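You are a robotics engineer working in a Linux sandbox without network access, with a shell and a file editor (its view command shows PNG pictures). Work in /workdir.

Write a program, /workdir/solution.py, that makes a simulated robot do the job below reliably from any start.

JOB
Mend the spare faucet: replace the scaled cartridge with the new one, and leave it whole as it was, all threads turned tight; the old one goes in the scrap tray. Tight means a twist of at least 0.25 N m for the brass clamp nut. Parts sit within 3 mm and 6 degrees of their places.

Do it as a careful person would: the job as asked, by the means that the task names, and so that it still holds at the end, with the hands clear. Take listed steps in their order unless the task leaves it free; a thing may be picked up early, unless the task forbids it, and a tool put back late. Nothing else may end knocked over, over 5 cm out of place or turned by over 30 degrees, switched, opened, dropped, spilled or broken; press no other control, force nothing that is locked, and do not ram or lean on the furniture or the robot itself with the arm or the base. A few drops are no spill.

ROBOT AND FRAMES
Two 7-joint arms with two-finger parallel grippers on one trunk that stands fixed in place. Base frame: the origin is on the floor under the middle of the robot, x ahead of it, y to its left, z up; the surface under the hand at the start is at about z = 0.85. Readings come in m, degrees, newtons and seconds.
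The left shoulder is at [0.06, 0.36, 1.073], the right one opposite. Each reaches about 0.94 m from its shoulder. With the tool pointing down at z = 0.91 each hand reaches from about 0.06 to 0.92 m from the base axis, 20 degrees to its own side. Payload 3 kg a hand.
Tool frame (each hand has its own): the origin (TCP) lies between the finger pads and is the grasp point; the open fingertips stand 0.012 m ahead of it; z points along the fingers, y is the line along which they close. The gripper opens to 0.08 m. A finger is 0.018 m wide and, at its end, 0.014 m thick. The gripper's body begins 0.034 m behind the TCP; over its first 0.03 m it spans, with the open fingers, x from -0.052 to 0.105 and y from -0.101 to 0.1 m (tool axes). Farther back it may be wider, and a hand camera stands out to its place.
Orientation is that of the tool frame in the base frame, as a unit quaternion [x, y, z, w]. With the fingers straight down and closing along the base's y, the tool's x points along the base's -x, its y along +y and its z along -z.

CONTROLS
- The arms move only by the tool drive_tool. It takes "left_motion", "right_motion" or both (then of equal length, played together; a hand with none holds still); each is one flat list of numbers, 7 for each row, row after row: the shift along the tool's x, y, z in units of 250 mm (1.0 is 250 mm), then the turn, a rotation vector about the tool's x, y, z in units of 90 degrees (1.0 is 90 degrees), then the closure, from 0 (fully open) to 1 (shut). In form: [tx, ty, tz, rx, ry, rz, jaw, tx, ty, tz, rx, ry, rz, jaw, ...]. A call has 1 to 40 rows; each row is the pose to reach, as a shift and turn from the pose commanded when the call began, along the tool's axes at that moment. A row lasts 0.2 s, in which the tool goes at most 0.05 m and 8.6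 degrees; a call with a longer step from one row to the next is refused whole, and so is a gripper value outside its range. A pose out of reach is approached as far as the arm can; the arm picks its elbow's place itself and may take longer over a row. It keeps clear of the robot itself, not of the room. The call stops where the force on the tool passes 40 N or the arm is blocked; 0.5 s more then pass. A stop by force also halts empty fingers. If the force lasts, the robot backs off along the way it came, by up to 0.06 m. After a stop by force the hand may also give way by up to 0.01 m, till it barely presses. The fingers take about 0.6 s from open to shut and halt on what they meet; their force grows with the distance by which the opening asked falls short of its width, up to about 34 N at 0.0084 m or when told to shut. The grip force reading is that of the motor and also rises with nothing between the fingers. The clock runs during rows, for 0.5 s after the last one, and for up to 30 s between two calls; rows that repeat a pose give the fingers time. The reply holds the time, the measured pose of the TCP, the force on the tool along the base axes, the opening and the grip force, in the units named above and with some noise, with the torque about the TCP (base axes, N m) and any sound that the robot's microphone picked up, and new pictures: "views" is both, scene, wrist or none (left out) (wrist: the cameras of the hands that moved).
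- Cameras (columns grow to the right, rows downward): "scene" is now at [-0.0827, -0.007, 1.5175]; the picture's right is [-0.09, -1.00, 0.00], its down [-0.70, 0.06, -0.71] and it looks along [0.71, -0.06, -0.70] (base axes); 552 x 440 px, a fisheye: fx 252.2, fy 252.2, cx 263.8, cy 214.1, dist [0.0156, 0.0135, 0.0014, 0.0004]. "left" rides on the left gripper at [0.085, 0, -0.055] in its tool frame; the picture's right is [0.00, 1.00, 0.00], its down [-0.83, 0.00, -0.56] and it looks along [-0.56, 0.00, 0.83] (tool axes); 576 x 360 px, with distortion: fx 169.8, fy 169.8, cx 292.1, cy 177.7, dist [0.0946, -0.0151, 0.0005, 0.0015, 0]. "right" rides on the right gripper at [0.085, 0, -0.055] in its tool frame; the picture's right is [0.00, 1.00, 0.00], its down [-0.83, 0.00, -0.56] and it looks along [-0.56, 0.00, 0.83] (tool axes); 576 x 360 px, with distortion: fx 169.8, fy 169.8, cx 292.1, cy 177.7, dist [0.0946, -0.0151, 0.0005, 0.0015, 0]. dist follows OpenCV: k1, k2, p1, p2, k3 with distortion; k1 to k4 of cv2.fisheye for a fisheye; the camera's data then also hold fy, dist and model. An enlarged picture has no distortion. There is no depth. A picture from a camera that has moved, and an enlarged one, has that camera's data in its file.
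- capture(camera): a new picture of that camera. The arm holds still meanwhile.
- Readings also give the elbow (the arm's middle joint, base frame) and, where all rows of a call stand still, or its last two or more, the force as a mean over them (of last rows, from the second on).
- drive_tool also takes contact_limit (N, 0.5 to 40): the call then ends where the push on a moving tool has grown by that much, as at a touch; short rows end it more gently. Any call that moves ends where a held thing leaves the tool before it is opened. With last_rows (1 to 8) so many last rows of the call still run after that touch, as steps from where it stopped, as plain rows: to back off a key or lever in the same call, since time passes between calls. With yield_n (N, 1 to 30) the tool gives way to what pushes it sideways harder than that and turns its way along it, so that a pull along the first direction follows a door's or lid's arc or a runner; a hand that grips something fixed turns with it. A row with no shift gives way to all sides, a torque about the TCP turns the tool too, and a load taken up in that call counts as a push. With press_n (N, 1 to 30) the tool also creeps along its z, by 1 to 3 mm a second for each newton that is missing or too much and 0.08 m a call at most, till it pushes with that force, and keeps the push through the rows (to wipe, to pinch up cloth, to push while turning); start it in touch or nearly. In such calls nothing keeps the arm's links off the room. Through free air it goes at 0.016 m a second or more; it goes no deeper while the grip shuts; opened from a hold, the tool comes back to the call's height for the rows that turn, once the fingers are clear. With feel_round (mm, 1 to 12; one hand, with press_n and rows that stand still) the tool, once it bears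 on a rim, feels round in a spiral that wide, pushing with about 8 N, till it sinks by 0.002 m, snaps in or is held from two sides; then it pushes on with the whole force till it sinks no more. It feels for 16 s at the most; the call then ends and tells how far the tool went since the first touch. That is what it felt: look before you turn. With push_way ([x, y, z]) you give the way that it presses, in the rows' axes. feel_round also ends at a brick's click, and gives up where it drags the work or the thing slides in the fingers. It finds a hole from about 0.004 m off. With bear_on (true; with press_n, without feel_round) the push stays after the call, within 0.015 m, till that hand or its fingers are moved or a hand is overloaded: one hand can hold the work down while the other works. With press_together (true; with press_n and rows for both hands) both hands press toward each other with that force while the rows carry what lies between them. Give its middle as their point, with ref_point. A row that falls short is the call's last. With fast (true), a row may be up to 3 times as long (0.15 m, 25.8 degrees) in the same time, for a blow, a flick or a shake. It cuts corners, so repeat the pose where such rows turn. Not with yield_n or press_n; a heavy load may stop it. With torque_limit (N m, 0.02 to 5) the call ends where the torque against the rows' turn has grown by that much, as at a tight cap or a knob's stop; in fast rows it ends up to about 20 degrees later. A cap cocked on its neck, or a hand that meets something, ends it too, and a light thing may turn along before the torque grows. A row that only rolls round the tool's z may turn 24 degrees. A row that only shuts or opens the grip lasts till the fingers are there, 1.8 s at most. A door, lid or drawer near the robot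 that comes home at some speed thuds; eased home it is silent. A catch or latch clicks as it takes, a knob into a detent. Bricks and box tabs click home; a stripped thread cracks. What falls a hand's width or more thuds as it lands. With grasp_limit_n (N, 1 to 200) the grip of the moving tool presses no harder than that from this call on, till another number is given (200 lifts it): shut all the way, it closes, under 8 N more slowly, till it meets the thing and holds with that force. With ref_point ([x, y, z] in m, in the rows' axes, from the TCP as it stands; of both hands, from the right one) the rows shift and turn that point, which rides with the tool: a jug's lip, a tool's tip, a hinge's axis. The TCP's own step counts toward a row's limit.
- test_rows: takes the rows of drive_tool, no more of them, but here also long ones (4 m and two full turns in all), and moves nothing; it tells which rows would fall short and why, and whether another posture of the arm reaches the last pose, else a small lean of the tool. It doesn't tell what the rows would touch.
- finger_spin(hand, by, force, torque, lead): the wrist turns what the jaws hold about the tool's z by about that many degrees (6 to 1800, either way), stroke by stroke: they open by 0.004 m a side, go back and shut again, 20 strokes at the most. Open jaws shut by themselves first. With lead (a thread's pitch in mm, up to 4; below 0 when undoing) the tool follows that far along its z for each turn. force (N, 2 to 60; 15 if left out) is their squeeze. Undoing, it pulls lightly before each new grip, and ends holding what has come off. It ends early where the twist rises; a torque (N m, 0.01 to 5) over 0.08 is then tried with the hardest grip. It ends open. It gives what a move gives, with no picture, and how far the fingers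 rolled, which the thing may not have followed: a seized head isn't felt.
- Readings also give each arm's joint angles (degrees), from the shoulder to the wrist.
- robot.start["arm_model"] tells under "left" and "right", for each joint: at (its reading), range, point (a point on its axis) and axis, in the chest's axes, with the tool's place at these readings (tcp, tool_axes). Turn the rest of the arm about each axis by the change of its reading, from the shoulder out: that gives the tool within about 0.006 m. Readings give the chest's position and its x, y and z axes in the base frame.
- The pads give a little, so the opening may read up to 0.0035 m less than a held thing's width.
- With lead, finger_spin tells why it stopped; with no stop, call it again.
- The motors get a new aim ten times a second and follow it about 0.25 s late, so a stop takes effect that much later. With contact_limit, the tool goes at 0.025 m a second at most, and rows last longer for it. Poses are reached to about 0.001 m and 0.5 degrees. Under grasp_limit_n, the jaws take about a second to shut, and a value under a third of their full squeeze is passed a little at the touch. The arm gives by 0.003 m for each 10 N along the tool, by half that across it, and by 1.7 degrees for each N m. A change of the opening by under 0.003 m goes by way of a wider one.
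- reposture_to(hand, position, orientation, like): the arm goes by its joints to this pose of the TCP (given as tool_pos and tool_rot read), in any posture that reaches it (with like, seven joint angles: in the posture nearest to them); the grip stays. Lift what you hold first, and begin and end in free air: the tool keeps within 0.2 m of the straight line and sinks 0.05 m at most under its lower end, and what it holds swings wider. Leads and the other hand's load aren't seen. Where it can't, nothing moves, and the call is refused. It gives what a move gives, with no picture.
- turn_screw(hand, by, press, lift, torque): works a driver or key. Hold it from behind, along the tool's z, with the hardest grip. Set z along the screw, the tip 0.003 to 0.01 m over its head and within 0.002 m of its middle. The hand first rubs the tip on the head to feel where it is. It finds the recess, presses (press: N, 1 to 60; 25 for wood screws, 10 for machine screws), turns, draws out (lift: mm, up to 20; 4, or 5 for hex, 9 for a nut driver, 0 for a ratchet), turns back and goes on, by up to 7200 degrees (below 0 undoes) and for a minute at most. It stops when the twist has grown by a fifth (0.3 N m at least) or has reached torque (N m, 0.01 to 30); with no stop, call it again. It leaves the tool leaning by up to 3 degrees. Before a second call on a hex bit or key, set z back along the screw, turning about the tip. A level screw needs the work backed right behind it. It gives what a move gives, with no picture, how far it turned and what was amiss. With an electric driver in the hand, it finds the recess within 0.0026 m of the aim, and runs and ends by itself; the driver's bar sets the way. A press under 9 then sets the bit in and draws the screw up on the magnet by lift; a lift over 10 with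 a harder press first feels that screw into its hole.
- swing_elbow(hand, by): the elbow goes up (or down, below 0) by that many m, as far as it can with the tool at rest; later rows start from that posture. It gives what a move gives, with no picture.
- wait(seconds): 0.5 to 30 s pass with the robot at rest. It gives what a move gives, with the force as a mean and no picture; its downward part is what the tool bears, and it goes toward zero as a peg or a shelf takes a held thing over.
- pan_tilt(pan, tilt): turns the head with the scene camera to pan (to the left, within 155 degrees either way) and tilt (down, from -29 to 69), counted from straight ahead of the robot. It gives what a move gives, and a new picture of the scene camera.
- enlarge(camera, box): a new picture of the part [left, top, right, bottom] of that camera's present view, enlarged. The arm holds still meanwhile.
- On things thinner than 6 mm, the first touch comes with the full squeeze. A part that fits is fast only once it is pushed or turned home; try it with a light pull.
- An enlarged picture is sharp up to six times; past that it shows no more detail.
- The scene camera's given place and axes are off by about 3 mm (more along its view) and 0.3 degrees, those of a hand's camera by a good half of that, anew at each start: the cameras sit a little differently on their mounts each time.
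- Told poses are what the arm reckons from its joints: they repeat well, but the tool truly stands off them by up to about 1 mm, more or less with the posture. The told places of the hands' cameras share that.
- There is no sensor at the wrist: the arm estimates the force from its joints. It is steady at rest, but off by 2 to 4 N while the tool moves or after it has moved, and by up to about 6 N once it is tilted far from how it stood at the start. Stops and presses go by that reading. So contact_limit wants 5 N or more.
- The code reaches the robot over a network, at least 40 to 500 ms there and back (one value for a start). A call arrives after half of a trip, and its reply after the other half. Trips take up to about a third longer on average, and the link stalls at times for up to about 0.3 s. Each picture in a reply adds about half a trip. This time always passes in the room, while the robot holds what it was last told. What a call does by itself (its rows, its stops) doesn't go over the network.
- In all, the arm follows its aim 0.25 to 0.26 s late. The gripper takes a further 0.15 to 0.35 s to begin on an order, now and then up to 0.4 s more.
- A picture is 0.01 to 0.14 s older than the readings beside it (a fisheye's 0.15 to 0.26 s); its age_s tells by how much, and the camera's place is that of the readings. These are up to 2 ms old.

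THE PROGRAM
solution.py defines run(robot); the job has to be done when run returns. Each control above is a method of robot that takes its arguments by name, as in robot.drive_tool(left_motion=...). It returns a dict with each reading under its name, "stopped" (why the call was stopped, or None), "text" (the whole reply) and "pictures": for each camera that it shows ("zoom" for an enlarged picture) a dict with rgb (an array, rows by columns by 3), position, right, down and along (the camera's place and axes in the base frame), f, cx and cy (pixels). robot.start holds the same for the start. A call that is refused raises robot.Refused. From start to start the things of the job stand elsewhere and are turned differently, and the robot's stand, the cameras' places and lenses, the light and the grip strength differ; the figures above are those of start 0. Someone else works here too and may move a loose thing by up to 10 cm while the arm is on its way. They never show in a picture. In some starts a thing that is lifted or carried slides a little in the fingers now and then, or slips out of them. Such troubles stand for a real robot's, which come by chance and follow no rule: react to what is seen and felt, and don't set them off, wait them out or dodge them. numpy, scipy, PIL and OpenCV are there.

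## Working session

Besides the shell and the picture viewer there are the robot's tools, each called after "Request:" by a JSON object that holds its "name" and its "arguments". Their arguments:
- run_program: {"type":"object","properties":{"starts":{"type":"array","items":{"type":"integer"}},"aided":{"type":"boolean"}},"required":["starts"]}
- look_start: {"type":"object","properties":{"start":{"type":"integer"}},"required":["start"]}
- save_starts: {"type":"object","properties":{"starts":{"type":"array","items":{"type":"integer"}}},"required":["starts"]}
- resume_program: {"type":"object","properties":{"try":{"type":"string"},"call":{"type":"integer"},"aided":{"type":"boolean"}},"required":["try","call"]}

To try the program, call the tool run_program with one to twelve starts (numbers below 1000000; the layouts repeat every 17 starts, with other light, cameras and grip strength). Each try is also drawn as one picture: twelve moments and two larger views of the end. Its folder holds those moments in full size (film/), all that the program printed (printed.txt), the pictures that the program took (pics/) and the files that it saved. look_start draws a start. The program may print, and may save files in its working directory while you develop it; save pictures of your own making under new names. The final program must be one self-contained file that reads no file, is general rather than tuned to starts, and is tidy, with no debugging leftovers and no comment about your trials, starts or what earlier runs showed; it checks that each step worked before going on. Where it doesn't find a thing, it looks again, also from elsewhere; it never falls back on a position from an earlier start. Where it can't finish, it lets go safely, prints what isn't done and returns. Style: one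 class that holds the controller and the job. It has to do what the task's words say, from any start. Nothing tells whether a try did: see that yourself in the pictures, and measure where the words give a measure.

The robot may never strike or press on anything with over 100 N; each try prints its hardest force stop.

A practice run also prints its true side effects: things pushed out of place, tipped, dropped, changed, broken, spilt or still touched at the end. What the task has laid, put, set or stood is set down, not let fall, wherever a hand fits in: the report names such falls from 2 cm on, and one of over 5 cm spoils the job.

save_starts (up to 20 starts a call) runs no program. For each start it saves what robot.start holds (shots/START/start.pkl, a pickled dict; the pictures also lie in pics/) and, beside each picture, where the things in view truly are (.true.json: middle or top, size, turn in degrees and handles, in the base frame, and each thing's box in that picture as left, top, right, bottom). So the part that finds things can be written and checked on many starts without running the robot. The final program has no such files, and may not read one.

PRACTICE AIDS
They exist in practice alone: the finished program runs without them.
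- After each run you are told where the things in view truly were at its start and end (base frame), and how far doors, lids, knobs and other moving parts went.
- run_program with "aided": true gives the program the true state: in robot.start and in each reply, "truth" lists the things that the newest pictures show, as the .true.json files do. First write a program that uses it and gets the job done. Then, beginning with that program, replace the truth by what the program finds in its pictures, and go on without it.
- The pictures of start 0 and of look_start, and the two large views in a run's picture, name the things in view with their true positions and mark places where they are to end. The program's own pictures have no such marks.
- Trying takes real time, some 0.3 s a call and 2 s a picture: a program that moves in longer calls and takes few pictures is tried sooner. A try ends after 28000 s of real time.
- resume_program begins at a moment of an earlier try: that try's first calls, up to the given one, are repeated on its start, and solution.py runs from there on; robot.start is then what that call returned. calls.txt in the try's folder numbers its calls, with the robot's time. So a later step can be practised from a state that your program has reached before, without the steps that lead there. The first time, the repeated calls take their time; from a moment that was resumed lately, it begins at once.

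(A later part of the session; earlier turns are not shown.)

```bash
cd /workdir; cat src/b_vision.py
```

```text
def build_shape(*names):
    """Solids, edge samples and colour samples of one part, or of the body with parts mounted on it."""
    drums, bars, edges, paint = [], [], [], []
    for name in names:
        foot = PARTS[name].home * 1000 if BODY in names and name != BODY else 0
        for radius, low, high, colour in SHAPES[name].get("drums", []):
            drums.append(np.array([radius, foot + low, foot + high]) / 1000)
            bands = [(radius, z) for z in np.arange(high - 3, low + 6, -7)]
            bands += [(0.75 * radius, high), (0.92 * radius, low)] * (name != BODY)
            paint += [[*(r * way + UP * (foot + z)), colour] for r, z in bands for way in circle(int(r))]
        for radius, height, weight in SHAPES[name].get("rings", []):
            edges += [[*(radius * way + UP * (foot + height)), *np.cross(UP, way), weight]
                      for way in circle(int(3 * radius) + 6)]
        for middle, half, rise, bevel, weight in SHAPES[name].get("bars", []):
            pose = turn(LEFT, -rise), np.add(middle, UP * foot)
            bars.append(((pose[0], pose[1] / 1000), (np.array(half) - bevel / 2) / 1000))
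            for along, first, second in product(range(3 * (weight > 0)), (-1, 1), (-1, 1)):
                way, one, two = np.roll(np.eye(3), -along, axis=0)
                for inset in [first * one, second * two][:1 + (bevel > 0)]:
                    corner = (first * one + second * two) * half - bevel * inset
                    edges += [[*outward(pose, corner + way * t), *(pose[0] @ way), 3 * weight]
                              for t in np.arange(3 - half[along], half[along] - 2, 6)]
    edges, paint = np.reshape(edges, (-1, 7)), np.reshape(paint, (-1, 4))
    return Record(drums=drums, bars=bars, points=edges[:, :3] / 1000, tangents=edges[:, 3:6], weights=edges[:, 6],
                  spots=paint[:, :3] / 1000, colours=paint[:, 3].astype(int),
                  surface=np.vstack([edges[:, :3], paint[:, :3]]) / 1000)


def distance_to(shape, pose, points):
    """Distance of points from a shape, below zero inside it."""
    local = inward(pose, points)
    across = length(local[..., :2])
    excesses = [np.stack([across - radius, abs(local[..., 2] - (low + high) / 2) - (high - low) / 2], -1)
                for radius, low, high in shape.drums]
    excesses += [abs(inward(frame, local)) - half for frame, half in shape.bars]
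    return np.min([length(np.maximum(e, 0)) + np.minimum(e.max(-1), 0) for e in excesses], axis=0)


def log_colours(picture):
    return cv2.GaussianBlur(np.log(picture["rgb"].astype(np.float32) + 20), (0, 0), 1.1)


def colour_cast(picture):
    logs = log_colours(picture)[picture["rgb"].min(2) > 50]
    return np.median(logs - logs.mean(1, keepdims=True), axis=0)


def make_view(picture, eye, cast, screens=()):
    """A picture with its camera, its gradients in units of its grain, and the colour class of each pixel."""
    red, green, blue = cv2.split(log_colours(picture) - cast)
    tones = np.dstack([(red + green + blue) / 3, 0.7 * (red - blue)])
    slopes = np.dstack([cv2.Sobel(tones, cv2.CV_32F, 1, 0), cv2.Sobel(tones, cv2.CV_32F, 0, 1)]) / 8
    colours = np.select([(red - green > 0.4) & (green - blue < 0.3), (red - blue > 0.33) & (green - blue > 0.2),
                         (blue - red > 0.3) & (blue - green > 0.19)], [RED, BRASS, BLUE], PLAIN)
    return Record(tones=tones, slopes=slopes / max(np.median(length(slopes)), 0.003), colours=colours.astype(np.uint8),
                  eye=eye, axes=np.array([picture[key] for key in ("right", "down", "along")]), focal=picture["f"],
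                  centre=np.array([picture["cx"], picture["cy"]]), screens=list(screens), maps={})


def project(view, points):
    seen = (points - view.eye) @ view.axes.T
    return view.centre + view.focal * seen[..., :2] / np.maximum(seen[..., 2:], 1e-3)


def shifted_pixels(view, points, shifts):
    """Flat pixel indices of the points, a row for each shift."""
    x, y, z = ((view.axes @ (points - view.eye).T).astype(np.float32)[:, None]
               + (view.axes @ shifts.T).astype(np.float32)[..., None])
    height, width = view.colours.shape
    scale = view.focal / np.maximum(z, 1e-3)
    return ((y * scale + float(view.centre[1] + 0.5)).clip(0, height - 1).astype(np.int32) * width
            + (x * scale + float(view.centre[0] + 0.5)).clip(0, width - 1).astype(np.int32))


def sample(image, pixels, mode=cv2.INTER_LINEAR):
    if not pixels.size:
        return np.zeros(pixels.shape[:-1] + image.shape[2:])
    return cv2.remap(image, pixels.astype(np.float32), None, mode)


def behind_bar(frame, half, points, eye):
    start = inward(frame, points)
    ray = inward(frame, eye) - start + 1e-12
    near, far = (-half - start) / ray, (half - start) / ray
    return np.maximum(np.minimum(near, far).max(-1), 0) < np.minimum(np.maximum(near, far).min(-1), 1)


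def in_sight(view, points):
    """Which points lie in the picture and are not hidden by the shapes known to stand in the view."""
    pixels = project(view, points)
    seen = ((pixels > 3) & (pixels < np.array(view.colours.shape[::-1]) - 4)).all(-1)
    for shape, pose in view.screens:
        seen &= exposed(shape, inward(pose, points).reshape(-1, 3), inward(pose, view.eye)).reshape(seen.shape)
    return seen


def exposed(shape, points, eye, skin=3e-4):
    """Which points a shape does not hide from the eye, all in the shape's own frame."""
    ray = eye - points + 1e-12
    nearest = -(points * ray)[:, :2].sum(1) / (ray[:, :2] ** 2).sum(1)
    hidden = np.zeros(len(points), bool)
    for radius, low, high in shape.drums:
        ends = (np.array([[low + skin], [high - skin]]) - points[:, 2]) / ray[:, 2]
        enter, leave = np.maximum(ends.min(0), 0), ends.max(0)
        closest = points + np.clip(nearest, enter, leave)[:, None] * ray
        hidden |= (leave > enter) & (length(closest[:, :2]) < radius - skin)
    for frame, half in shape.bars:
        hidden |= behind_bar(frame, half - skin, points, eye)
    return ~hidden


def outline(view, shape, pose):
    """Points, picture directions and weights of the edges that a shape turns toward a camera."""
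    eye = inward(pose, view.eye)
    points, tangents, weights = [shape.points], [shape.tangents], [shape.weights]
    for (radius, low, high), side in product(shape.drums, (-1, 1)):
        if length(eye[:2]) > 1.2 * radius:
            angle = np.arctan2(eye[1], eye[0]) + side * np.arccos(radius / length(eye[:2]))
            heights = np.arange(low + 0.003, high - 0.002, 0.003)
            points.append(radius * np.array([np.cos(angle), np.sin(angle), 0]) + np.outer(heights, UP))
            tangents.append(np.outer(np.ones(len(heights)), UP))
            weights.append(np.full(len(heights), length(unit(eye - UP * high)[:2])))
    points, tangents, weights = map(np.concatenate, (points, tangents, weights))
    keep = exposed(shape, points, eye)
    points, tangents = outward(pose, points[keep]), tangents[keep] @ pose[0].T
    return points, unit(project(view, points + 1e-4 * tangents) - project(view, points)), weights[keep]


def direction_classes(ways):
    return np.round(heading(ways.T) * DIRECTIONS / 180).astype(int) % DIRECTIONS


def balanced(ways, weights):
    """Weights cut down where many edges run the same way, so that a few straight lines cannot pass for a part."""
    classes = direction_classes(ways)
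    totals = np.bincount(classes, weights, DIRECTIONS)
    shares = (totals + np.roll(totals, 1) + np.roll(totals, -1)) / (weights.sum() + 1e-9)
    capped = weights / np.maximum(shares[classes], 0.3)
    return capped * weights.sum() / (capped.sum() + 1e-9)


def colour_match(view, shape, pose):
    """Share of a shape's visible surface that has the right colour."""
    spots = outward(pose, shape.spots)
    seen = exposed(shape, shape.spots, inward(pose, view.eye)) & in_sight(view, spots)
    right = sample(view.colours, project(view, spots[None]), cv2.INTER_NEAREST)[0] == shape.colours
    return (right & seen).sum() / max(seen.sum(), 1)


def find_edges(view, shape, pose, reach):
    """For each visible edge sample: its point, normal, weight, and the gap to and strength of the picture's edge."""
    points, along, weights = outline(view, shape, pose)
    seen = in_sight(view, points)
    across = along[:, ::-1] * [-1, 1]
    steps = np.arange(-reach - 0.5, reach + 0.6, 0.5)
    track = project(view, points)[:, None] + steps[:, None] * across[:, None]
    slopes = sum(sample(view.slopes, track + k * along[:, None]) for k in (-2.5, 0, 2.5)) / 3
    rise, skew = (length(slopes[..., :2] * way[:, None, :1] + slopes[..., 2:] * way[:, None, 1:])
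                  for way in (across, along))
    before, here, after = rise[:, :-2], rise[:, 1:-1], rise[:, 2:]
    clean = np.maximum(here - 2 * skew[:, 1:-1], 0) ** 2 * ((here > before) & (here >= after))
    strength = clean / (clean + 2)
    gaps = steps[1:-1] + np.clip(0.25 * (before - after) / np.minimum(before - 2 * here + after, -1e-6), -0.5, 0.5)
    best = np.arange(len(points)), np.argmax(strength * np.exp(-(steps[1:-1] / reach) ** 2), axis=1)
    return points, across, weights * seen, gaps[best], strength[best]


def agreement(views, shape, pose):
    """How well the pictures bear out a shape at a pose, from 0 to 1."""
    marks = []
    for view in views:
        points, across, weights, _, strength = find_edges(view, shape, pose, 1.5)
        edges = balanced(across, weights) @ strength / max(weights.sum(), 0.35 * len(points), 20)
        marks.append(edges * min(1, colour_match(view, shape, pose) / 0.6) ** 2)
    return float(np.mean(marks))


def refine(views, shape, pose, spread, frame=np.eye(3), reaches=(8, 6, 4, 3, 2, 2)):
    """Pull a pose onto the pictures' edges. spread: how far it may shift (m) and turn (degrees) in frame's axes."""
    scale = np.kron(np.eye(2), frame) * np.r_[spread[:3], np.radians(spread[3:])]
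    moved = np.zeros(6)
    for reach in reaches:
        rows, gaps, trust = [], [], []
        for view in views:
            points, across, weights, gap, strength = find_edges(view, shape, pose, reach)
            seen = (points - view.eye) @ view.axes.T
            pull = view.focal / seen[:, 2:] * np.c_[across, -(across * seen[:, :2]).sum(1) / seen[:, 2]] @ view.axes
            rows.append(np.c_[pull, np.cross(points - pose[1], pull)] @ scale)
            gaps.append(gap)
            trust.append(weights * strength)
        rows, gaps, trust = map(np.concatenate, (rows, gaps, trust))
        step = np.zeros(6)
        for _ in range(4):
            weighted = rows.T * trust / (1 + ((gaps - rows @ step) / (0.35 * reach)) ** 2) ** 2 / reach ** 2
            step = np.linalg.solve(weighted @ rows + np.eye(6), weighted @ gaps - moved)
        moved += step
        step = scale @ step
        pose = Rotation.from_rotvec(step[3:]).as_matrix() @ pose[0], pose[1] + step[:3]
    return pose


def direction_maps(view, slack):
    """For each edge direction, how strongly such an edge passes within slack pixels."""
    gx, gy = view.slopes[..., :2], view.slopes[..., 2:]
    cosine, sine = (gy * gy - gx * gx).sum(2), -2 * (gx * gy).sum(2)
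    cosine, sine = (cv2.GaussianBlur(layer, (0, 0), 1) for layer in (cosine, sine))
    energy = np.hypot(cosine, sine) + 1e-6
    brush = cv2.getStructuringElement(cv2.MORPH_ELLIPSE, (2 * slack + 1,) * 2)
    maps = np.array([cv2.dilate(np.maximum((cosine * c + sine * s) / energy, 0) ** 6 * energy / (energy + 6), brush)
                     for c, s, _ in circle(DIRECTIONS).astype(np.float32)])
    maps = np.array([cv2.GaussianBlur(layer, (0, 0), 0.5 * slack) for layer in maps - 0.7 * maps.mean(0)])
    maps[:, [0, -1]] = maps[:, :, [0, -1]] = 0
    return maps


def disc(radius, pitch, levels=(0,)):
    """Points that fill a level disc, on each of the levels."""
    steps = np.arange(-int(radius / pitch), int(radius / pitch) + 1) * pitch
    return np.array([point for point in product(steps, steps, levels) if length(point[:2]) <= radius + 1e-6])


def likeliest(views, shape, poses, shifts, pitch, count):
    """Distinct ones of the poses, each tried with all the shifts, whose outlines and colours match the views best."""
    rotations, positions = map(np.array, zip(*poses))
    positions = positions[:, None] + shifts
    marks = np.where(positions[..., 2] + (rotations[:, 2] @ shape.points.T).min(1)[:, None] < DEEPEST, -9.0, 0)
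    thinned = slice(None, None, round(pitch / 0.0021))
    for view in views:
        middle = outward(poses[0], np.median(shape.points, axis=0)) + shifts.mean(0)
        slack = max(1, round(0.4 * pitch * view.focal / length(middle - view.eye)))
        if slack not in view.maps:
            view.maps[slack] = direction_maps(view, slack)
        for mark, pose in zip(marks, poses):
            points, along, weights = (values[thinned] for values in outline(view, shape, pose))
            pixels = direction_classes(along) * view.colours.size + shifted_pixels(view, points, shifts)
            mark += view.maps[slack].take(pixels) @ balanced(along, weights) / max(weights.sum(), 10)
            facing = np.flatnonzero(exposed(shape, shape.spots, inward(pose, view.eye)))[thinned]
            colours = view.colours.take(shifted_pixels(view, outward(pose, shape.spots[facing]), shifts))
            mark += 0.4 * (colours == shape.colours[facing]).sum(1) / max(len(facing), 1)
    for _ in range(count):
        which, where = np.unravel_index(marks.argmax(), marks.shape)
        alike = length((rotations - rotations[which])[..., 0 if shape.bars else 2]) < 70 * pitch
        marks[alike[:, None] & (length(positions - positions[which, where]) < 1.8 * pitch)] = -np.inf
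        yield rotations[which], positions[which, where]


def search(views, shape, poses, radius, spread, frame=np.eye(3), pitch=0.002, tries=6, levels=(0,)):
    """Best (agreement, pose) of a shape near any of the poses, shifted over a disc round frame's third axis."""
    guesses = likeliest(views, shape, poses, disc(radius, pitch, levels) @ frame.T, pitch, tries)
    fits = [refine(views, shape, guess, spread, frame) for guess in guesses]
    return max(((agreement(views, shape, pose), pose) for pose in fits), key=itemgetter(0))


def tumbled(name, pose, most, step):
    """A part's pose turned about its middle in every way, by steps up to an angle."""
    leans = [turn(way, tilt) for tilt in range(0, most + 1, step)
             for way in circle(max(1, round(360 / step * np.sin(np.radians(tilt)))))]
    rolls = [turn(UP, roll) for roll in range(0, 360, step) if abs(wrap(roll)) <= most * (name == LEVER)]
    middle = PARTS[name].middle
    return [chain(pose, (one @ two, middle - one @ two @ middle)) for one, two in product(leans, rolls)]


def hunt(views, name, shape, pose, most, shifts):
    """Best (agreement, pose) of a part that may have tumbled by up to an angle and moved by one of the shifts."""
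    def gaps(points):
        return np.min([distance_to(*screen, points) for screen in views[0].screens], axis=0)

    def fit_near(guess, angle, step, tries):
        mark, fit = search(views, shape, tumbled(name, guess, angle, step), 0.006, ANY_WAY, pitch=0.003, tries=tries,
                           levels=np.arange(-2, 3) * 0.003)
        return mark * (gaps(outward(fit, shape.surface)).min() > -0.005), fit

    shifts = shifts[gaps(outward(pose, PARTS[name].middle) + shifts) > 0.002]
    guesses = likeliest(views, shape, tumbled(name, pose, most, 18), shifts, 0.006, 50)
    rough = max((fit_near(guess, 8, 8, 1) for guess in guesses), key=itemgetter(0))
    return max(rough, fit_near(rough[1], 15, 5, 16), key=itemgetter(0))


def seen_from_above(view, image, height=0.0):
    """An image of the view laid out on the grid at a height over the counter, and which cells it shows."""
    points = GRID + UP * height
    return sample(image.astype(np.float32), project(view, points)), in_sight(view, points)


def on_grid(layer, points):
    cells = np.round((points[..., :2] - GRID[0, 0, :2]) / CELL).astype(int)
    return layer[cells[..., 0].clip(0, layer.shape[0] - 1), cells[..., 1].clip(0, layer.shape[1] - 1)]


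def room_within(mask):
    """Distance of each cell of a mask from its border."""
    return cv2.distanceTransform(np.pad(mask, 1).astype(np.uint8), cv2.DIST_L2, 5)[1:-1, 1:-1] * CELL


def peaks(layer, least, apart, count):
    """Grid points of the highest separate maxima of a layer."""
    layer, found = layer.copy(), []
    while len(found) < count and layer.max() > least:
        found.append(GRID[np.unravel_index(layer.argmax(), layer.shape)])
        layer[length(GRID - found[-1]) < apart] = -np.inf
    return found


def dark_slabs(view):
    """Middles and headings of dark rectangles of the size of the faucet's stand on the counter, likeliest first."""
    light, shown = seen_from_above(view, np.where(view.colours == RED, 9, view.tones[..., 0]), 0.012)
    darkness = shown * np.clip((np.percentile(light[shown], 75) - light - 0.2) / 0.4, 0, 1)
    bare = bare_counter(view).astype(np.float32)
    half = np.array(SHAPES[BODY]["bars"][0][1][:2]) / 1000
    offsets = GRID[:85, :85] - GRID[42, 42]
    headings, marks = np.arange(0, 180, 5), []
    for yaw in headings:
        outside = (abs(offsets @ turn(UP, yaw))[..., :2] - half).max(-1)
        inner, outer = (outside > -0.04) & (outside < 0.006), (outside > 0.012) & (outside < 0.04)
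        marks.append(cv2.filter2D(darkness, -1, inner / inner.sum() - 0.5 * outer / outer.sum())
                     + np.minimum(cv2.filter2D(bare, -1, outer / outer.sum()) - 0.4, 0))
    return [(spot, headings[on_grid(np.argmax(marks, 0), spot)]) for spot in peaks(np.max(marks, 0), 0.45, 0.15, 2)]


def red_tray(view, height):
    """Pose of the largest red patch, if it has the tray's size."""
    red, shown = seen_from_above(view, view.colours == RED, height)
    patches, _ = cv2.findContours(((red > 0.5) & shown).astype(np.uint8).T.copy(), cv2.RETR_EXTERNAL,
                                  cv2.CHAIN_APPROX_NONE)
    if not patches:
        return None
    middle, sides, angle = cv2.minAreaRect(max(patches, key=cv2.contourArea))
    if not (0.095 < min(sides) * CELL < 0.165 and 0.135 < max(sides) * CELL < 0.185):
        return None
    return turn(UP, angle + 90 * (sides[1] > sides[0])), GRID[0, 0] + np.r_[middle, 0] * CELL


def surface_tones(view):
    """Which cells show a smooth surface, and each cell's lightness and warmth against the counter's."""
    tones, shown = seen_from_above(view, view.tones)
    tones[~shown] = np.median(tones[shown], axis=0)
    steps = length(np.dstack([cv2.Sobel(tones, cv2.CV_32F, 1, 0), cv2.Sobel(tones, cv2.CV_32F, 0, 1)])) / 8
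    smooth = shown & (steps < 0.035)
    seeds = tones[smooth & WORK_BAND]
    tones -= np.median(seeds[seeds[:, 0] > np.percentile(seeds[:, 0], 75) - 0.3], axis=0)
    return smooth, tones[..., 0], cv2.blur(tones[..., 1], (3, 3))


def bare_counter(view):
    """Cells that show the counter's own surface."""
    smooth, light, warmth = surface_tones(view)
    alike = smooth & (abs(light) < 0.4) & (abs(warmth) < 0.045)
    _, labels = cv2.connectedComponents((room_within(alike) > 1.5 * CELL).astype(np.uint8), connectivity=4)
    counts = np.bincount(labels[WORK_BAND], minlength=labels.max() + 1)
    return cv2.dilate(((counts[labels] > 100) & (labels > 0)).astype(np.uint8), np.ones((5, 5))) > 0


def gap_to_leaflet(view, beyond):
    """Distance of each cell from the leaflet that leans at the back of the counter; below zero behind its foot."""
    _, light, warmth = surface_tones(view)
    paper = room_within((light > -0.4) & (warmth > 0.08) & (warmth < 0.35) & (GRID[..., 0] > beyond)) > 1.5 * CELL
    _, clusters = cv2.connectedComponents(cv2.dilate(paper.astype(np.uint8), np.ones((21, 21))))
    covered = np.zeros(paper.shape, np.uint8)
    if paper.any():
        sheet = paper & (clusters == np.bincount(clusters[paper]).argmax())
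        cv2.fillConvexPoly(covered, cv2.convexHull(cv2.findNonZero(sheet.astype(np.uint8))), 1)
    squared_off = cv2.dilate(covered, np.ones((1, 37))) * covered.any(0)
    covered = cv2.dilate(squared_off, np.ones((5, 7)))
    return (cv2.distanceTransform(1 - covered, cv2.DIST_L2, 5).clip(0, 250) - np.cumsum(covered, 0, float)) * CELL
```

```bash
cd /workdir; sed -n 1,460p src/c_class.py
```

```text
def grasps(name, pose):
    """The grips and tool poses that may suit a loose part, each with the angle by which the fingers close askew."""
    usual = Grip(UP * PARTS[name].hold, PARTS[name].width, tip=UP)
    yaws = heading(pose[0][:, 0 if name == LEVER else 2]) + np.arange(0, 360, 15)
    for grip, yaw, bank in product([usual] + SPARE_GRIPS[name], yaws, (0, -14, 14, -28, 28)):
        across = turn(UP, yaw) @ turn(LEFT, bank) @ AHEAD
        wanted = across @ pose[0]
        square = unit(wanted * [1, 1, 0] if grip.squeeze is None else np.multiply(grip.squeeze, wanted @ grip.squeeze))
        skew = np.degrees(np.arccos(min(square @ wanted, 1)))
        skew += 40 * (name == LEVER and abs(square[0]) > 0.53) * abs(square[0])
        if skew > 46:
            continue
        if skew < 10:
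            across, skew = pose[0] @ square, 0
        down = unit(across * across[2] - UP)
        level = np.c_[np.cross(across, down), across, down]
        for tilt in range(-50, 36, 10 if skew else 5):
            yield grip, skew, (turn(across, -tilt) @ level, outward(pose, np.array(grip.point)) + UP * grip.rise)


class FaucetRepair:
    """Controller and job. A step that goes wrong raises RuntimeError and is taken up again from what is seen."""

    def __init__(self, robot):
        self.robot = robot
        self.readings = dict(robot.start)
        self.lenses = dict(robot.start["pictures"])
        self.casts = {camera: colour_cast(picture) for camera, picture in self.lenses.items()}
        self.mounts = {hand: chain(invert(self.tool(hand)), camera_pose(self.lenses[hand])) for hand in SIDE}
        self.mount_errors = {hand: np.zeros(3) for hand in SIDE}
        chest = np.transpose(robot.start["chest axes"]), np.array(robot.start["chest position"])
        self.shoulders = {hand: outward(chest, np.array(robot.start["arm_model"][hand]["point"][0])) for hand in SIDE}
        self.aims = {hand: self.tool(hand) for hand in SIDE}
        self.openings = {hand: WIDEST for hand in SIDE}
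        self.shapes = {name: build_shape(name) for name in SHAPES}
        self.mounted = []
        self.set_mounted([OLD, NUT, COVER, LEVER])
        self.places, self.last_seen, self.held = {}, {}, {}
        self.first_views = {}
        self.failed_grasps = []
        self.snapped = False
        self.convincing = PASSABLE
        self.room = np.zeros(GRID.shape[:2])
        self.leaflet_gap = np.ones(GRID.shape[:2])

    # Moving

    def call(self, control, **arguments):
        reply = getattr(self.robot, control)(**arguments)
        self.readings.update(reply)
        self.snapped |= "heard: snap" in reply["text"]
        return reply

    def tool(self, hand):
        return (Rotation.from_quat(self.readings[f"{hand}_tool_rot"]).as_matrix(),
                np.array(self.readings[f"{hand}_tool_pos"], float))

    def rows(self, hand, poses):
        rows, previous = [], np.zeros(3)
        for pose in poses:
            rotation, shift = chain(invert(self.aims[hand]), pose)
            short_way = rotation_vector(rotation)
            previous = min(short_way, short_way - 360 * unit(short_way), key=lambda way: length(way - previous))
            rows += [*shift / 0.25, *previous / 90, 1 - self.openings[hand] / WIDEST]
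        return {f"{hand}_motion": [float(value) for value in rows]}

    def drive(self, hand, poses, **options):
        """Play poses row by row. True if a contact or torque limit ended the move."""
        for first in range(0, len(poses), 40):
            batch = poses[first:first + 40]
            stop = self.call("drive_tool", **self.rows(hand, batch), **options)["stopped"]
            rotation, position = self.tool(hand)
            short = length(batch[-1][1] - position) > 0.01
            if stop or short or "press_n" in options:
                self.aims[hand] = rotation, position
            elif length(rotation_vector(batch[-1][0].T @ rotation)) > 2:
                self.aims[hand] = rotation, batch[-1][1]
            else:
                self.aims[hand] = batch[-1]
            if hand in self.held and ("left the tool" in (stop or "") or self.readings[f"{hand}_width"] < 0.003):
                name = self.held.pop(hand).name
                self.last_seen[name] = position
                raise RuntimeError(f"the {name} slipped out of the fingers")
            if "press_n" in options or "asked" in (stop or ""):
                return True
            if stop or short:
                raise RuntimeError(stop or f"the {hand} hand fell short of its aim")
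        return False

    def wrist_yaw(self, hand, pose):
        """A pose's yaw, counted so that it does not wrap within the wrist's range, and its offset from mid-range."""
        middle = heading(pose[1] - self.shoulders[hand]) - 45 * SIDE[hand]
        offset = wrap(swing_and_yaw(pose[0])[1] - middle)
        return middle + offset, offset

    def line(self, hand, start, end, stride=0.04):
        """Poses along a straight move that turns the wrist the way its range allows."""
        swings = [swing_and_yaw(pose[0])[0] for pose in (start, end)]
        yaws = [self.wrist_yaw(hand, pose)[0] for pose in (start, end)]
        turning = abs(yaws[1] - yaws[0]) + length(swings[1] - swings[0])
        count = int(max(length(end[1] - start[1]) / stride, turning / 8.3)) + 1
        steps = np.linspace([*start[1], *swings[0], yaws[0]], [*end[1], *swings[1], yaws[1]], count + 1)[1:]
        return [(turn(step[3:6], 1) @ pointing_down(step[6]), step[:3]) for step in steps]

    def move(self, hand, pose, stride=0.04, **options):
        return self.drive(hand, self.line(hand, self.aims[hand], pose, stride), **options)

    def settle(self, hand, pose):
        """Move to a pose in free air, and once more if the readings show the tool off it."""
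        self.move(hand, pose, 0.015)
        if length(self.tool(hand)[1] - pose[1]) > 0.0012:
            self.drive(hand, [pose])
            self.aims[hand] = self.tool(hand)
            self.move(hand, pose)

    def roll(self, hand, degrees, rise=0.0, preload=0.0, **options):
        """Turn the downward hand anticlockwise on the spot while it rises."""
        rotation, position = self.aims[hand]
        shares = np.linspace(0, 1, int(abs(degrees) / 23) + 2)[1:]
        poses = [(rotation @ turn(UP, -degrees * share), position + UP * (preload + rise * share)) for share in shares]
        return self.drive(hand, [(rotation, position + UP * preload)] * (preload != 0) + poses, **options)

    def wrist_play(self, hand):
        """How far the downward hand can still turn clockwise (below zero) and anticlockwise."""
        limits = np.add(self.robot.start["arm_model"][hand]["range"][6], (18, -18))
        return np.sort(SIDE[hand] * (limits - self.readings[f"{hand}_joint angles"][6]))

    def set_opening(self, hand, width):
        self.openings[hand] = min(width, WIDEST)
        self.drive(hand, [self.aims[hand]])

    def pass_over(self, hand, pose):
        """Go to a pose, as low as is safe over whatever stands in between."""
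        steps = [self.aims[hand]] + self.line(hand, self.aims[hand], pose, 0.03)
        lifts = np.pad([self.lift_needed(hand, step) for step in steps], 1)
        route = steps[:1] + [raised(step, lifts[i:i + 3].max()) for i, step in enumerate(steps)] + [pose]
        self.drive(hand, [row for start, end in zip(route, route[1:]) for row in self.line(hand, start, end)])

    def rest(self, hand):
        if length(self.aims[hand][1] - REST[hand]) > 0.02:
            self.pass_over(hand, (pointing_down(-45 * SIDE[hand]), np.array(REST[hand])))

    def travel(self, hand, pose):
        """Go to a pose with the other arm out of the way; an empty arm that has got twisted is straightened first."""
        self.rest(OTHER[hand])
        if hand not in self.held and np.abs(self.readings[f"{hand}_joint angles"])[[2, 4]].max() > 55:
            self.rest(hand)
            self.call("reposture_to", hand=hand, position=self.readings[f"{hand}_tool_pos"],
                      orientation=self.readings[f"{hand}_tool_rot"], like=self.robot.start[f"{hand}_joint angles"])
            self.aims[hand] = self.tool(hand)
        self.pass_over(hand, pose)

    def back_off(self, hand):
        self.move(hand, withdrawn(self.aims[hand], STANDOFF), 0.018)

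    # Planning

    def set_mounted(self, names):
        self.mounted = names
        self.shapes[BODY] = build_shape(BODY, *names)

    def home(self, name):
        return raised(self.places[BODY], PARTS[name].home)

    def wrist(self, hand, pose):
        """Where the wrist lies on the tool's axis, and the offset from there to the end of the forearm."""
        centre = withdrawn(pose, 0.207)[1]
        return centre, 0.088 * unit(np.cross(pose[0][:, 2], np.cross(self.shoulders[hand] - centre, pose[0][:, 2])))

    def reaches(self, hand, pose):
        """Whether an arm gets to a pose without flipping its wrist or coming near the other arm."""
        centre, offset = self.wrist(hand, pose)
        pointing_away = pose[0][:, 2] @ unit((pose[1] - self.shoulders[hand]) * [1, 1, 0])
        return (0.27 < length(centre + offset - self.shoulders[hand]) < 0.7 and pointing_away < 0.5
                and SIDE[hand] * centre[1] > -0.28 and length((centre - self.shoulders[OTHER[hand]])[:2]) > 0.36
                and abs(self.wrist_yaw(hand, pose)[1]) < 148)

    def hand_points(self, hand, pose, opening=None, loaded=True):
        """Points on the gripper and on what it holds."""
        finger = FINGER + LEFT * (opening or max(self.openings[hand], self.readings[f"{hand}_width"])) / 2
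        points = [finger, finger * [1, -1, 1], HAND]
        if loaded and hand in self.held:
            points.append(outward(self.held[hand].pose, self.shapes[self.held[hand].name].points[::3]))
        return outward(pose, np.vstack(points))

    def clearance(self, hand, pose, opening=None, ignore=None):
        """Least distance of the hand, its load and its wrist from the things whose places are known."""
        points = self.hand_points(hand, pose, opening)
        centre, offset = self.wrist(hand, pose)
        joints = np.array([centre + turn(pose[0][:, 2], angle) @ offset for angle in (-40, 0, 40)]
                          + [centre, withdrawn(pose, 0.14)[1]])
        radii = np.r_[np.zeros(len(points)), np.full(len(joints), 0.06)]
        points = np.vstack([points, joints])
        gaps = [distance_to(self.shapes[name], place, points) for name, place in self.places.items() if name != ignore]
        gaps.append(LEAFLET_FACE @ [on_grid(self.leaflet_gap, points), points[:, 2] - COUNTER] + (points[:, 2] > 1.18))
        return (np.min(gaps, axis=0) - radii).min()

    def lift_needed(self, hand, pose):
        """How far over a pose the hand and its load pass clear of everything on the counter."""
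        least = max(COUNTER + HEADROOM - self.hand_points(hand, pose)[:, 2].min(), 0)
        lift = max(COUNTER + 0.3 - pose[1][2], 0)
        while lift > least and (gap := self.clearance(hand, raised(pose, lift)) - 0.018) > 0.002:
            lift = max(lift - gap, least)
        return lift

    def lowest_fit(self, hand, pose, opening, floor, beyond):
        """By how much a pose has to be raised for the fingers to clear a floor, and the gripper what lies beyond."""
        heights = self.hand_points(hand, pose, opening, loaded=False)[:, 2]
        return max(0, floor + 0.003 - heights[:2 * len(FINGER)].min(), beyond + 0.005 - heights[2 * len(FINGER):].min())

    def clutter(self, hand, pose, opening):
        """How deep the gripper dips to the height of plates and the like where the counter is not bare."""
        points = self.hand_points(hand, pose, opening, loaded=False)
        dips = np.maximum(COUNTER + 0.026 - points[:, 2], 0) * (on_grid(self.room, points) == 0)
        return dips[2 * len(FINGER):].max() + 0.05 * dips.max()

    def try_grasp(self, name, hand, grip, skew, tool, spare):
        """A grasp worked out against the part and all that stands round it; None if it does not fit."""
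        shape, pose = self.shapes[name], self.places[name]
        surface = outward(pose, shape.surface)
        floor = max(surface[:, 2].min(), COUNTER if on_grid(self.room, tool[1]) else DEEPEST)
        lift = self.lowest_fit(hand, tool, grip.width + spare, floor, np.clip(floor, COUNTER, COUNTER + 0.008))
        tool = raised(tool, lift)
        x, y, z = inward(tool, surface).T
        width = 2 * abs(y[(abs(x) < 0.0105) & (z < 0.013)]).max(initial=grip.width / 2)
        opening = min(width + spare, WIDEST)
        if (lift > 0.011 or width > (WIDEST - 0.009 if skew else grip.width + 0.003)
                or distance_to(shape, pose, outward(tool, HAND)).min() < 0.004):
            return None
        gap = 1
        for way in (tool, withdrawn(tool, STANDOFF / 2), withdrawn(tool, STANDOFF),
                    raised(withdrawn(tool, STANDOFF), 0.05)):
            gap = min(gap, self.clearance(hand, way, opening, name) - 0.002 * (hand == "right"))
            if gap < 0.002 or not self.reaches(hand, way):
                return None
        if any(self.clearance(hand, tool, closing, name) < 0 for closing in np.arange(grip.width, opening, 0.006)):
            return None
        failures = sum(length(tool[1] - other[1]) < 0.012 and abs(tool[0][:, 1] @ other[0][:, 1]) > 0.95
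                       for other in self.failed_grasps)
        risk = (4000 * max(0.012 - gap, 0) + 3000 * self.clutter(hand, tool, opening) + 1000 * (0.02 - spare)
                + 15000 * max(lift - 0.007, 0) + 0.02 * abs(self.wrist_yaw(hand, tool)[1]) + 150 * failures)
        return Record(cost=risk, hand=hand, tool=tool, opening=opening, width=None if skew else grip.width)

    def plan_grasp(self, name, hands):
        """How to take a loose part so that it can be stood upright soonest; None if no hand gets at it."""
        rotation, options = self.places[name][0], []
        for grip, skew, tool in grasps(name, self.places[name]):
            tip = (UP if grip.tip is None or name == OLD or skew else rotation @ grip.tip) @ tool[0]
            upending = np.degrees(np.arctan2(-tip[0], -tip[2]))
            cost = (max(grip.cost, 250 * (skew > 0)) + 2 * skew + 0.3 * lean(-tool[0][:, 2])
                    + max(upending - 35, -55 - upending, 0) / 2 + abs(upending) / 2
                    + 8 * (name == LEVER) * length(tool[0][:, 1] - rotation[:, 1]) ** 0.5)
            options += [(cost + 40 * rank, hand, grip, skew, tool, spare)
                        for rank, hand in enumerate(hands) for spare in (0.02, 0.012)]
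        best = None
        for cost, *option in sorted(options, key=itemgetter(0)):
            if best and cost > best.cost:
                break
            plan = self.try_grasp(name, *option)
            if plan and (best is None or cost + plan.cost < best.cost):
                best = plan
                best.cost += cost
        return best

    def way_out(self, hand):
        """The pose a little way off from which the hand and its load can rise most freely."""
        rotation, position = self.aims[hand]

        def freedom(shift):
            steps = [shift / 2] + [shift + UP * height for height in np.arange(0, 0.1, 0.015)]
            return min(0.004, *(self.clearance(hand, (rotation, position + step)) for step in steps))

        asides = [way * out + UP * up for out, up in ((0.015, 0.025), (0.04, 0.012)) for way in circle(8)]
        return rotation, position + max([UP * 0.03] + asides * bool(position[2] < COUNTER + 0.09), key=freedom)

    def backwards(self, hand):
        """Whether the hand holds the lever upright, but with its handle toward the camera."""
        rotation = self.held[hand].pose[0]
        return self.held[hand].name == LEVER and rotation[0, 0] > 0 and lean(-rotation[:, 2]) < 30

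    def carrying(self, hand, yaw, slant=0):
        """Tool orientation near a yaw at which the held part stands upright, or short of that by the slant."""
        axis = pointing_down(yaw) @ self.held[hand].pose[0][:, 2]
        return righting(axis, slant) @ pointing_down(yaw)

    def standing(self, hand, rotation, spot):
        """Tool pose at which the held part touches a level surface with its axis over the spot."""
        held = self.held[hand]
        pose = chain((rotation, np.zeros(3)), held.pose)
        lowest = outward(pose, self.shapes[held.name].points)[:, 2].min()
        return rotation, spot - outward(pose, UP * PARTS[held.name].hold) * [1, 1, 0] - UP * lowest

    def plan_set_down(self, hand, spots, slants, on_counter=True):
        """The first of the slants and spots, with a yaw, at which the held part can be let go; else None."""
        opening = self.readings[f"{hand}_width"] + 0.022
        for slant in slants:
            # A part that stays lying, or is held the wrong way round, is turned so that the next grasp is a better one.
            wanted = self.wrist_yaw(hand, self.aims[hand])[0] + max(180 * self.backwards(hand), 100 * (slant > 45))
            yaws = sorted(range(-400, 401, 20), key=lambda yaw: abs(yaw - wanted))[:18]
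            trial = self.standing(hand, self.carrying(hand, 0, slant), np.zeros(3))
            if slant < 180 and self.lowest_fit(hand, trial, opening, -0.0025, -0.0015) > 0:
                continue
            for margin, spot, yaw in product((0.016, 0.006), spots, yaws):
                tool = self.standing(hand, self.carrying(hand, yaw, slant), spot)
                if not all(self.reaches(hand, way) for way in (tool, raised(tool, 0.1), withdrawn(tool, STANDOFF))):
                    continue
                points = self.hand_points(hand, tool, opening)
                if on_counter and on_grid(self.room, points[points[:, 2] < COUNTER + 0.026]).min() < margin / 2:
                    continue
                if all(self.clearance(hand, way, opening) > margin
                       for way in (tool, raised(tool, 0.04), raised(tool, 0.08), withdrawn(tool, STANDOFF))):
                    return spot, yaw, slant
        return None

    def free_spots(self, hands, goal, wanted):
        """Spots of bare counter that the hands reach; first those near the goal that have the room wanted."""
        room = self.room.copy()
        for name in set(self.places) & set(PARTS):
            room = np.minimum(room, distance_to(self.shapes[name], self.places[name], GRID + UP * 0.02) - 0.015)
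        usable = ((room > 0.026) & (GRID[..., 0] < self.places[BODY][1][0]))[::3, ::3]
        spots, room = GRID[::3, ::3][usable], room[::3, ::3][usable]
        order = np.argsort(length(spots - goal) - 6 * np.minimum(room, wanted))
        return [spot for spot in spots[order] if all(0.36 < length((spot - self.shoulders[hand])[:2]) < 0.73
                                                     for hand in hands)][:150]

    def viewpoints(self, hand, target):
        """Clear tool poses from which the hand's camera sees a point, the closest first."""
        around = target + 0.025 * circle(6)
        present = swing_and_yaw(self.aims[hand][0])[1]
        for (distance, tilt), step in product(((0.175, 0), (0.22, 0), (0.3, 0), (0.28, 20)), range(1, 13)):
            rotation = pointing_down(present + 30 * (step // 2) * (-1) ** step, tilt)
            eye = target - distance * rotation @ self.mounts[hand][0][:, 2]
            tool = rotation, eye - rotation @ self.mounts[hand][1]
            faucet = self.places[BODY]
            if (self.reaches(hand, tool) and self.clearance(hand, tool, WIDEST) > 0.02
                    and exposed(self.shapes[BODY], inward(faucet, around), inward(faucet, eye)).mean() > 0.6):
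                yield tool

    # Seeing

    def look(self, camera, target, half):
        """An enlarged view that takes in half (m) to each side of a point."""
        lens = self.lenses[camera]
        seen = inward(chain(self.tool(camera), self.mounts[camera]) if camera in SIDE else camera_pose(lens), target)
        angles = np.arctan2(seen[:2], seen[2]) + np.arctan(half / length(seen)) * np.array([[-1], [1]])
        corners = (lens["cx"], lens["cy"]) + lens["f"] * np.tan(angles.clip(-1.2, 1.2))
        box = corners.clip(0, lens["rgb"].shape[1::-1]).astype(int).ravel().tolist()
        picture = self.call("enlarge", camera=camera, box=box)["pictures"]["zoom"]
        if camera not in SIDE:
            return make_view(picture, camera_pose(picture)[1], self.casts[camera])
        tool = chain(camera_pose(picture), invert(self.mounts[camera]))
        edge = self.readings[f"{camera}_width"] / 2
        blocks = [((0, side * (edge + y), z), size) for side in (-1, 1)
                  for y, z, size in ((0.007, 0, (0.011, 0.009, 0.013)), (0.018, -0.024, (0.013, 0.012, 0.012)))]
        gripper = Record(drums=[], bars=[((np.eye(3), np.array(middle)), np.array(size))
                                         for middle, size in blocks + [((0, 0, -0.07), (0.021, 0.1, 0.036))]])
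        view = make_view(picture, camera_pose(picture)[1] + tool[0] @ self.mount_errors[camera], self.casts[camera],
                         [(gripper, tool)])
        view.tool = tool
        return view

    def overview(self, lookout):
        """The counter as the head and, from above, the left hand see it."""
        self.openings["left"] = WIDEST
        self.travel("left", (pointing_down(0, -15), np.array(lookout)))
        middle = np.array([0.57, (lookout[1] + LOOKOUTS[0][1]) / 2, COUNTER])
        way = unit(middle - self.lenses["scene"]["position"])
        self.lenses.update(self.call("pan_tilt", pan=round(heading(way)), tilt=round(lean(way) - 90))["pictures"])
        views = [self.look("scene", middle, 0.44), self.look("left", [lookout[0] + 0.03, lookout[1], COUNTER], 0.34)]
        self.first_views.setdefault(lookout, views)
        return views

    def find_faucet(self):
        """Locate the faucet on its stand, and map the bare counter and the leaflet round it."""
        for lookout in LOOKOUTS:
            head, above = self.overview(lookout)
            for middle, yaw in dark_slabs(head):
                tool = pointing_down(0), middle + [-0.06, 0, 0.28]
                if not self.reaches("left", tool):
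                    continue
                self.travel("left", tool)
                view = self.look("left", middle + UP * 0.09, 0.12)
                turns = [turn(UP, yaw + flip + step) for flip in (0, 180) for step in (-6, -3, 0, 3, 6)]
                offset = np.multiply(SHAPES[BODY]["bars"][0][0], [0.001, 0.001, 0])
                mark, pose = search([view], self.shapes[BODY], [(way, middle - way @ offset) for way in turns],
                                    0.04, (0.01, 0.01, 0.003, 0, 0, 5), pitch=0.003)
                if mark > PASSABLE:
                    self.places[BODY] = pose[0], np.r_[pose[1][:2], COUNTER]
                    self.room = room_within(bare_counter(head) & bare_counter(above))
                    self.leaflet_gap = gap_to_leaflet(head, pose[1][0] + 0.05)
                    return
        raise RuntimeError("the faucet is not to be seen")

    def find_tray(self, hands=tuple(SIDE)):
        """Locate the scrap tray from above, searching the counter for it if it is not where it was."""
        sightings = (red_tray(view, 0.02) for lookout in LOOKOUTS for view in self.overview(lookout))
        for guesses in ([self.places.pop(TRAY, None)], sightings):
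            for _, middle in filter(None, guesses):
                for hand in hands:
                    way = unit((middle - self.shoulders[hand]) * [1, 1, 0])
                    tool = pointing_down(heading(way)), middle - 0.05 * way + UP * 0.2
                    if not self.reaches(hand, tool):
                        continue
                    self.openings[hand] = WIDEST
                    self.travel(hand, tool)
                    pose = red_tray(self.look(hand, middle, 0.15), 0.024)
                    if pose:
                        self.places[TRAY] = pose
                        return
        raise RuntimeError("the scrap tray is not to be seen")

    def calibrate(self):
        """Find how far the left camera sits off its told place, and how well it sees, from all round the faucet."""
        top = self.home(LEVER)[1] + UP * 0.02
        spout = heading(self.places[BODY][0][:, 0])
        self.travel("left", (pointing_down(spout), top + UP * STANDOFF))
        views = [self.look("left", top, 0.042)]
        for end in (0, 1):
            self.roll("left", self.wrist_play("left")[end] + (20, -20)[end])
            views.append(self.look("left", top, 0.042))
        self.face(spout)
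        self.move("left", (pointing_down(spout), top + UP * 0.005), 0.02)
        views.append(self.look("left", top - UP * 0.01, 0.042))
        self.back_off("left")
        for radius in (0.014, 0.002):
            poses = [raised(self.places[BODY], height) for height in (-0.004, 0, 0.004)]
            fits = [search([view], self.shapes[BODY], poses, radius, (0.005, 0.005, 0.005, 0, 0, 4)) for view in views]
            rows, gaps = [], []
            for view, (_, pose) in zip(views, fits):
                ray = unit(top - view.eye)
                trust = np.eye(3) - 0.7 * np.outer(ray, ray)
                rows.append(trust @ np.c_[AHEAD, LEFT, -view.tool[0]])
                gaps.append(trust @ (pose[1] - self.places[BODY][1]))
            rows, gaps = np.vstack(rows), np.concatenate(gaps)
            change = np.linalg.lstsq(rows, gaps, rcond=None)[0]
            self.places[BODY] = fits[0][1][0], self.places[BODY][1] + np.r_[change[:2], 0]
            self.mount_errors["left"] += change[2:]
            for view in views:
                view.eye = view.eye + view.tool[0] @ change[2:]
        marks = [mark for mark, _ in fits]
        if min(marks) < PASSABLE or abs(rows @ change - gaps).max() > 0.001:
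            self.mount_errors["left"][:] = 0
            raise RuntimeError("the views of the faucet do not agree")
        self.convincing = np.clip(0.66 * np.median(marks), PASSABLE, 0.5)

    def face(self, yaw):
        """Roll the left hand on the spot to a yaw."""
        aim = self.aims["left"]
        self.roll("left", self.wrist_yaw("left", (pointing_down(yaw), aim[1]))[0] - self.wrist_yaw("left", aim)[0])

    def fit_faucet(self, views, shape):
        return search(views, shape, [self.places[BODY]], 0.012, (0.005, 0.005, 0, 0, 0, 4), tries=3)

    def inspect(self, name):
        """Look at the top of the faucet from two sides: the named part's pose if it sits straight on it, else None."""
        below = [other for other in self.mounted if other != name]
        beneath, shape = build_shape(BODY, *below), self.shapes[name]
        for _ in range(2):
            spout = heading(self.places[BODY][0][:, 0])
```

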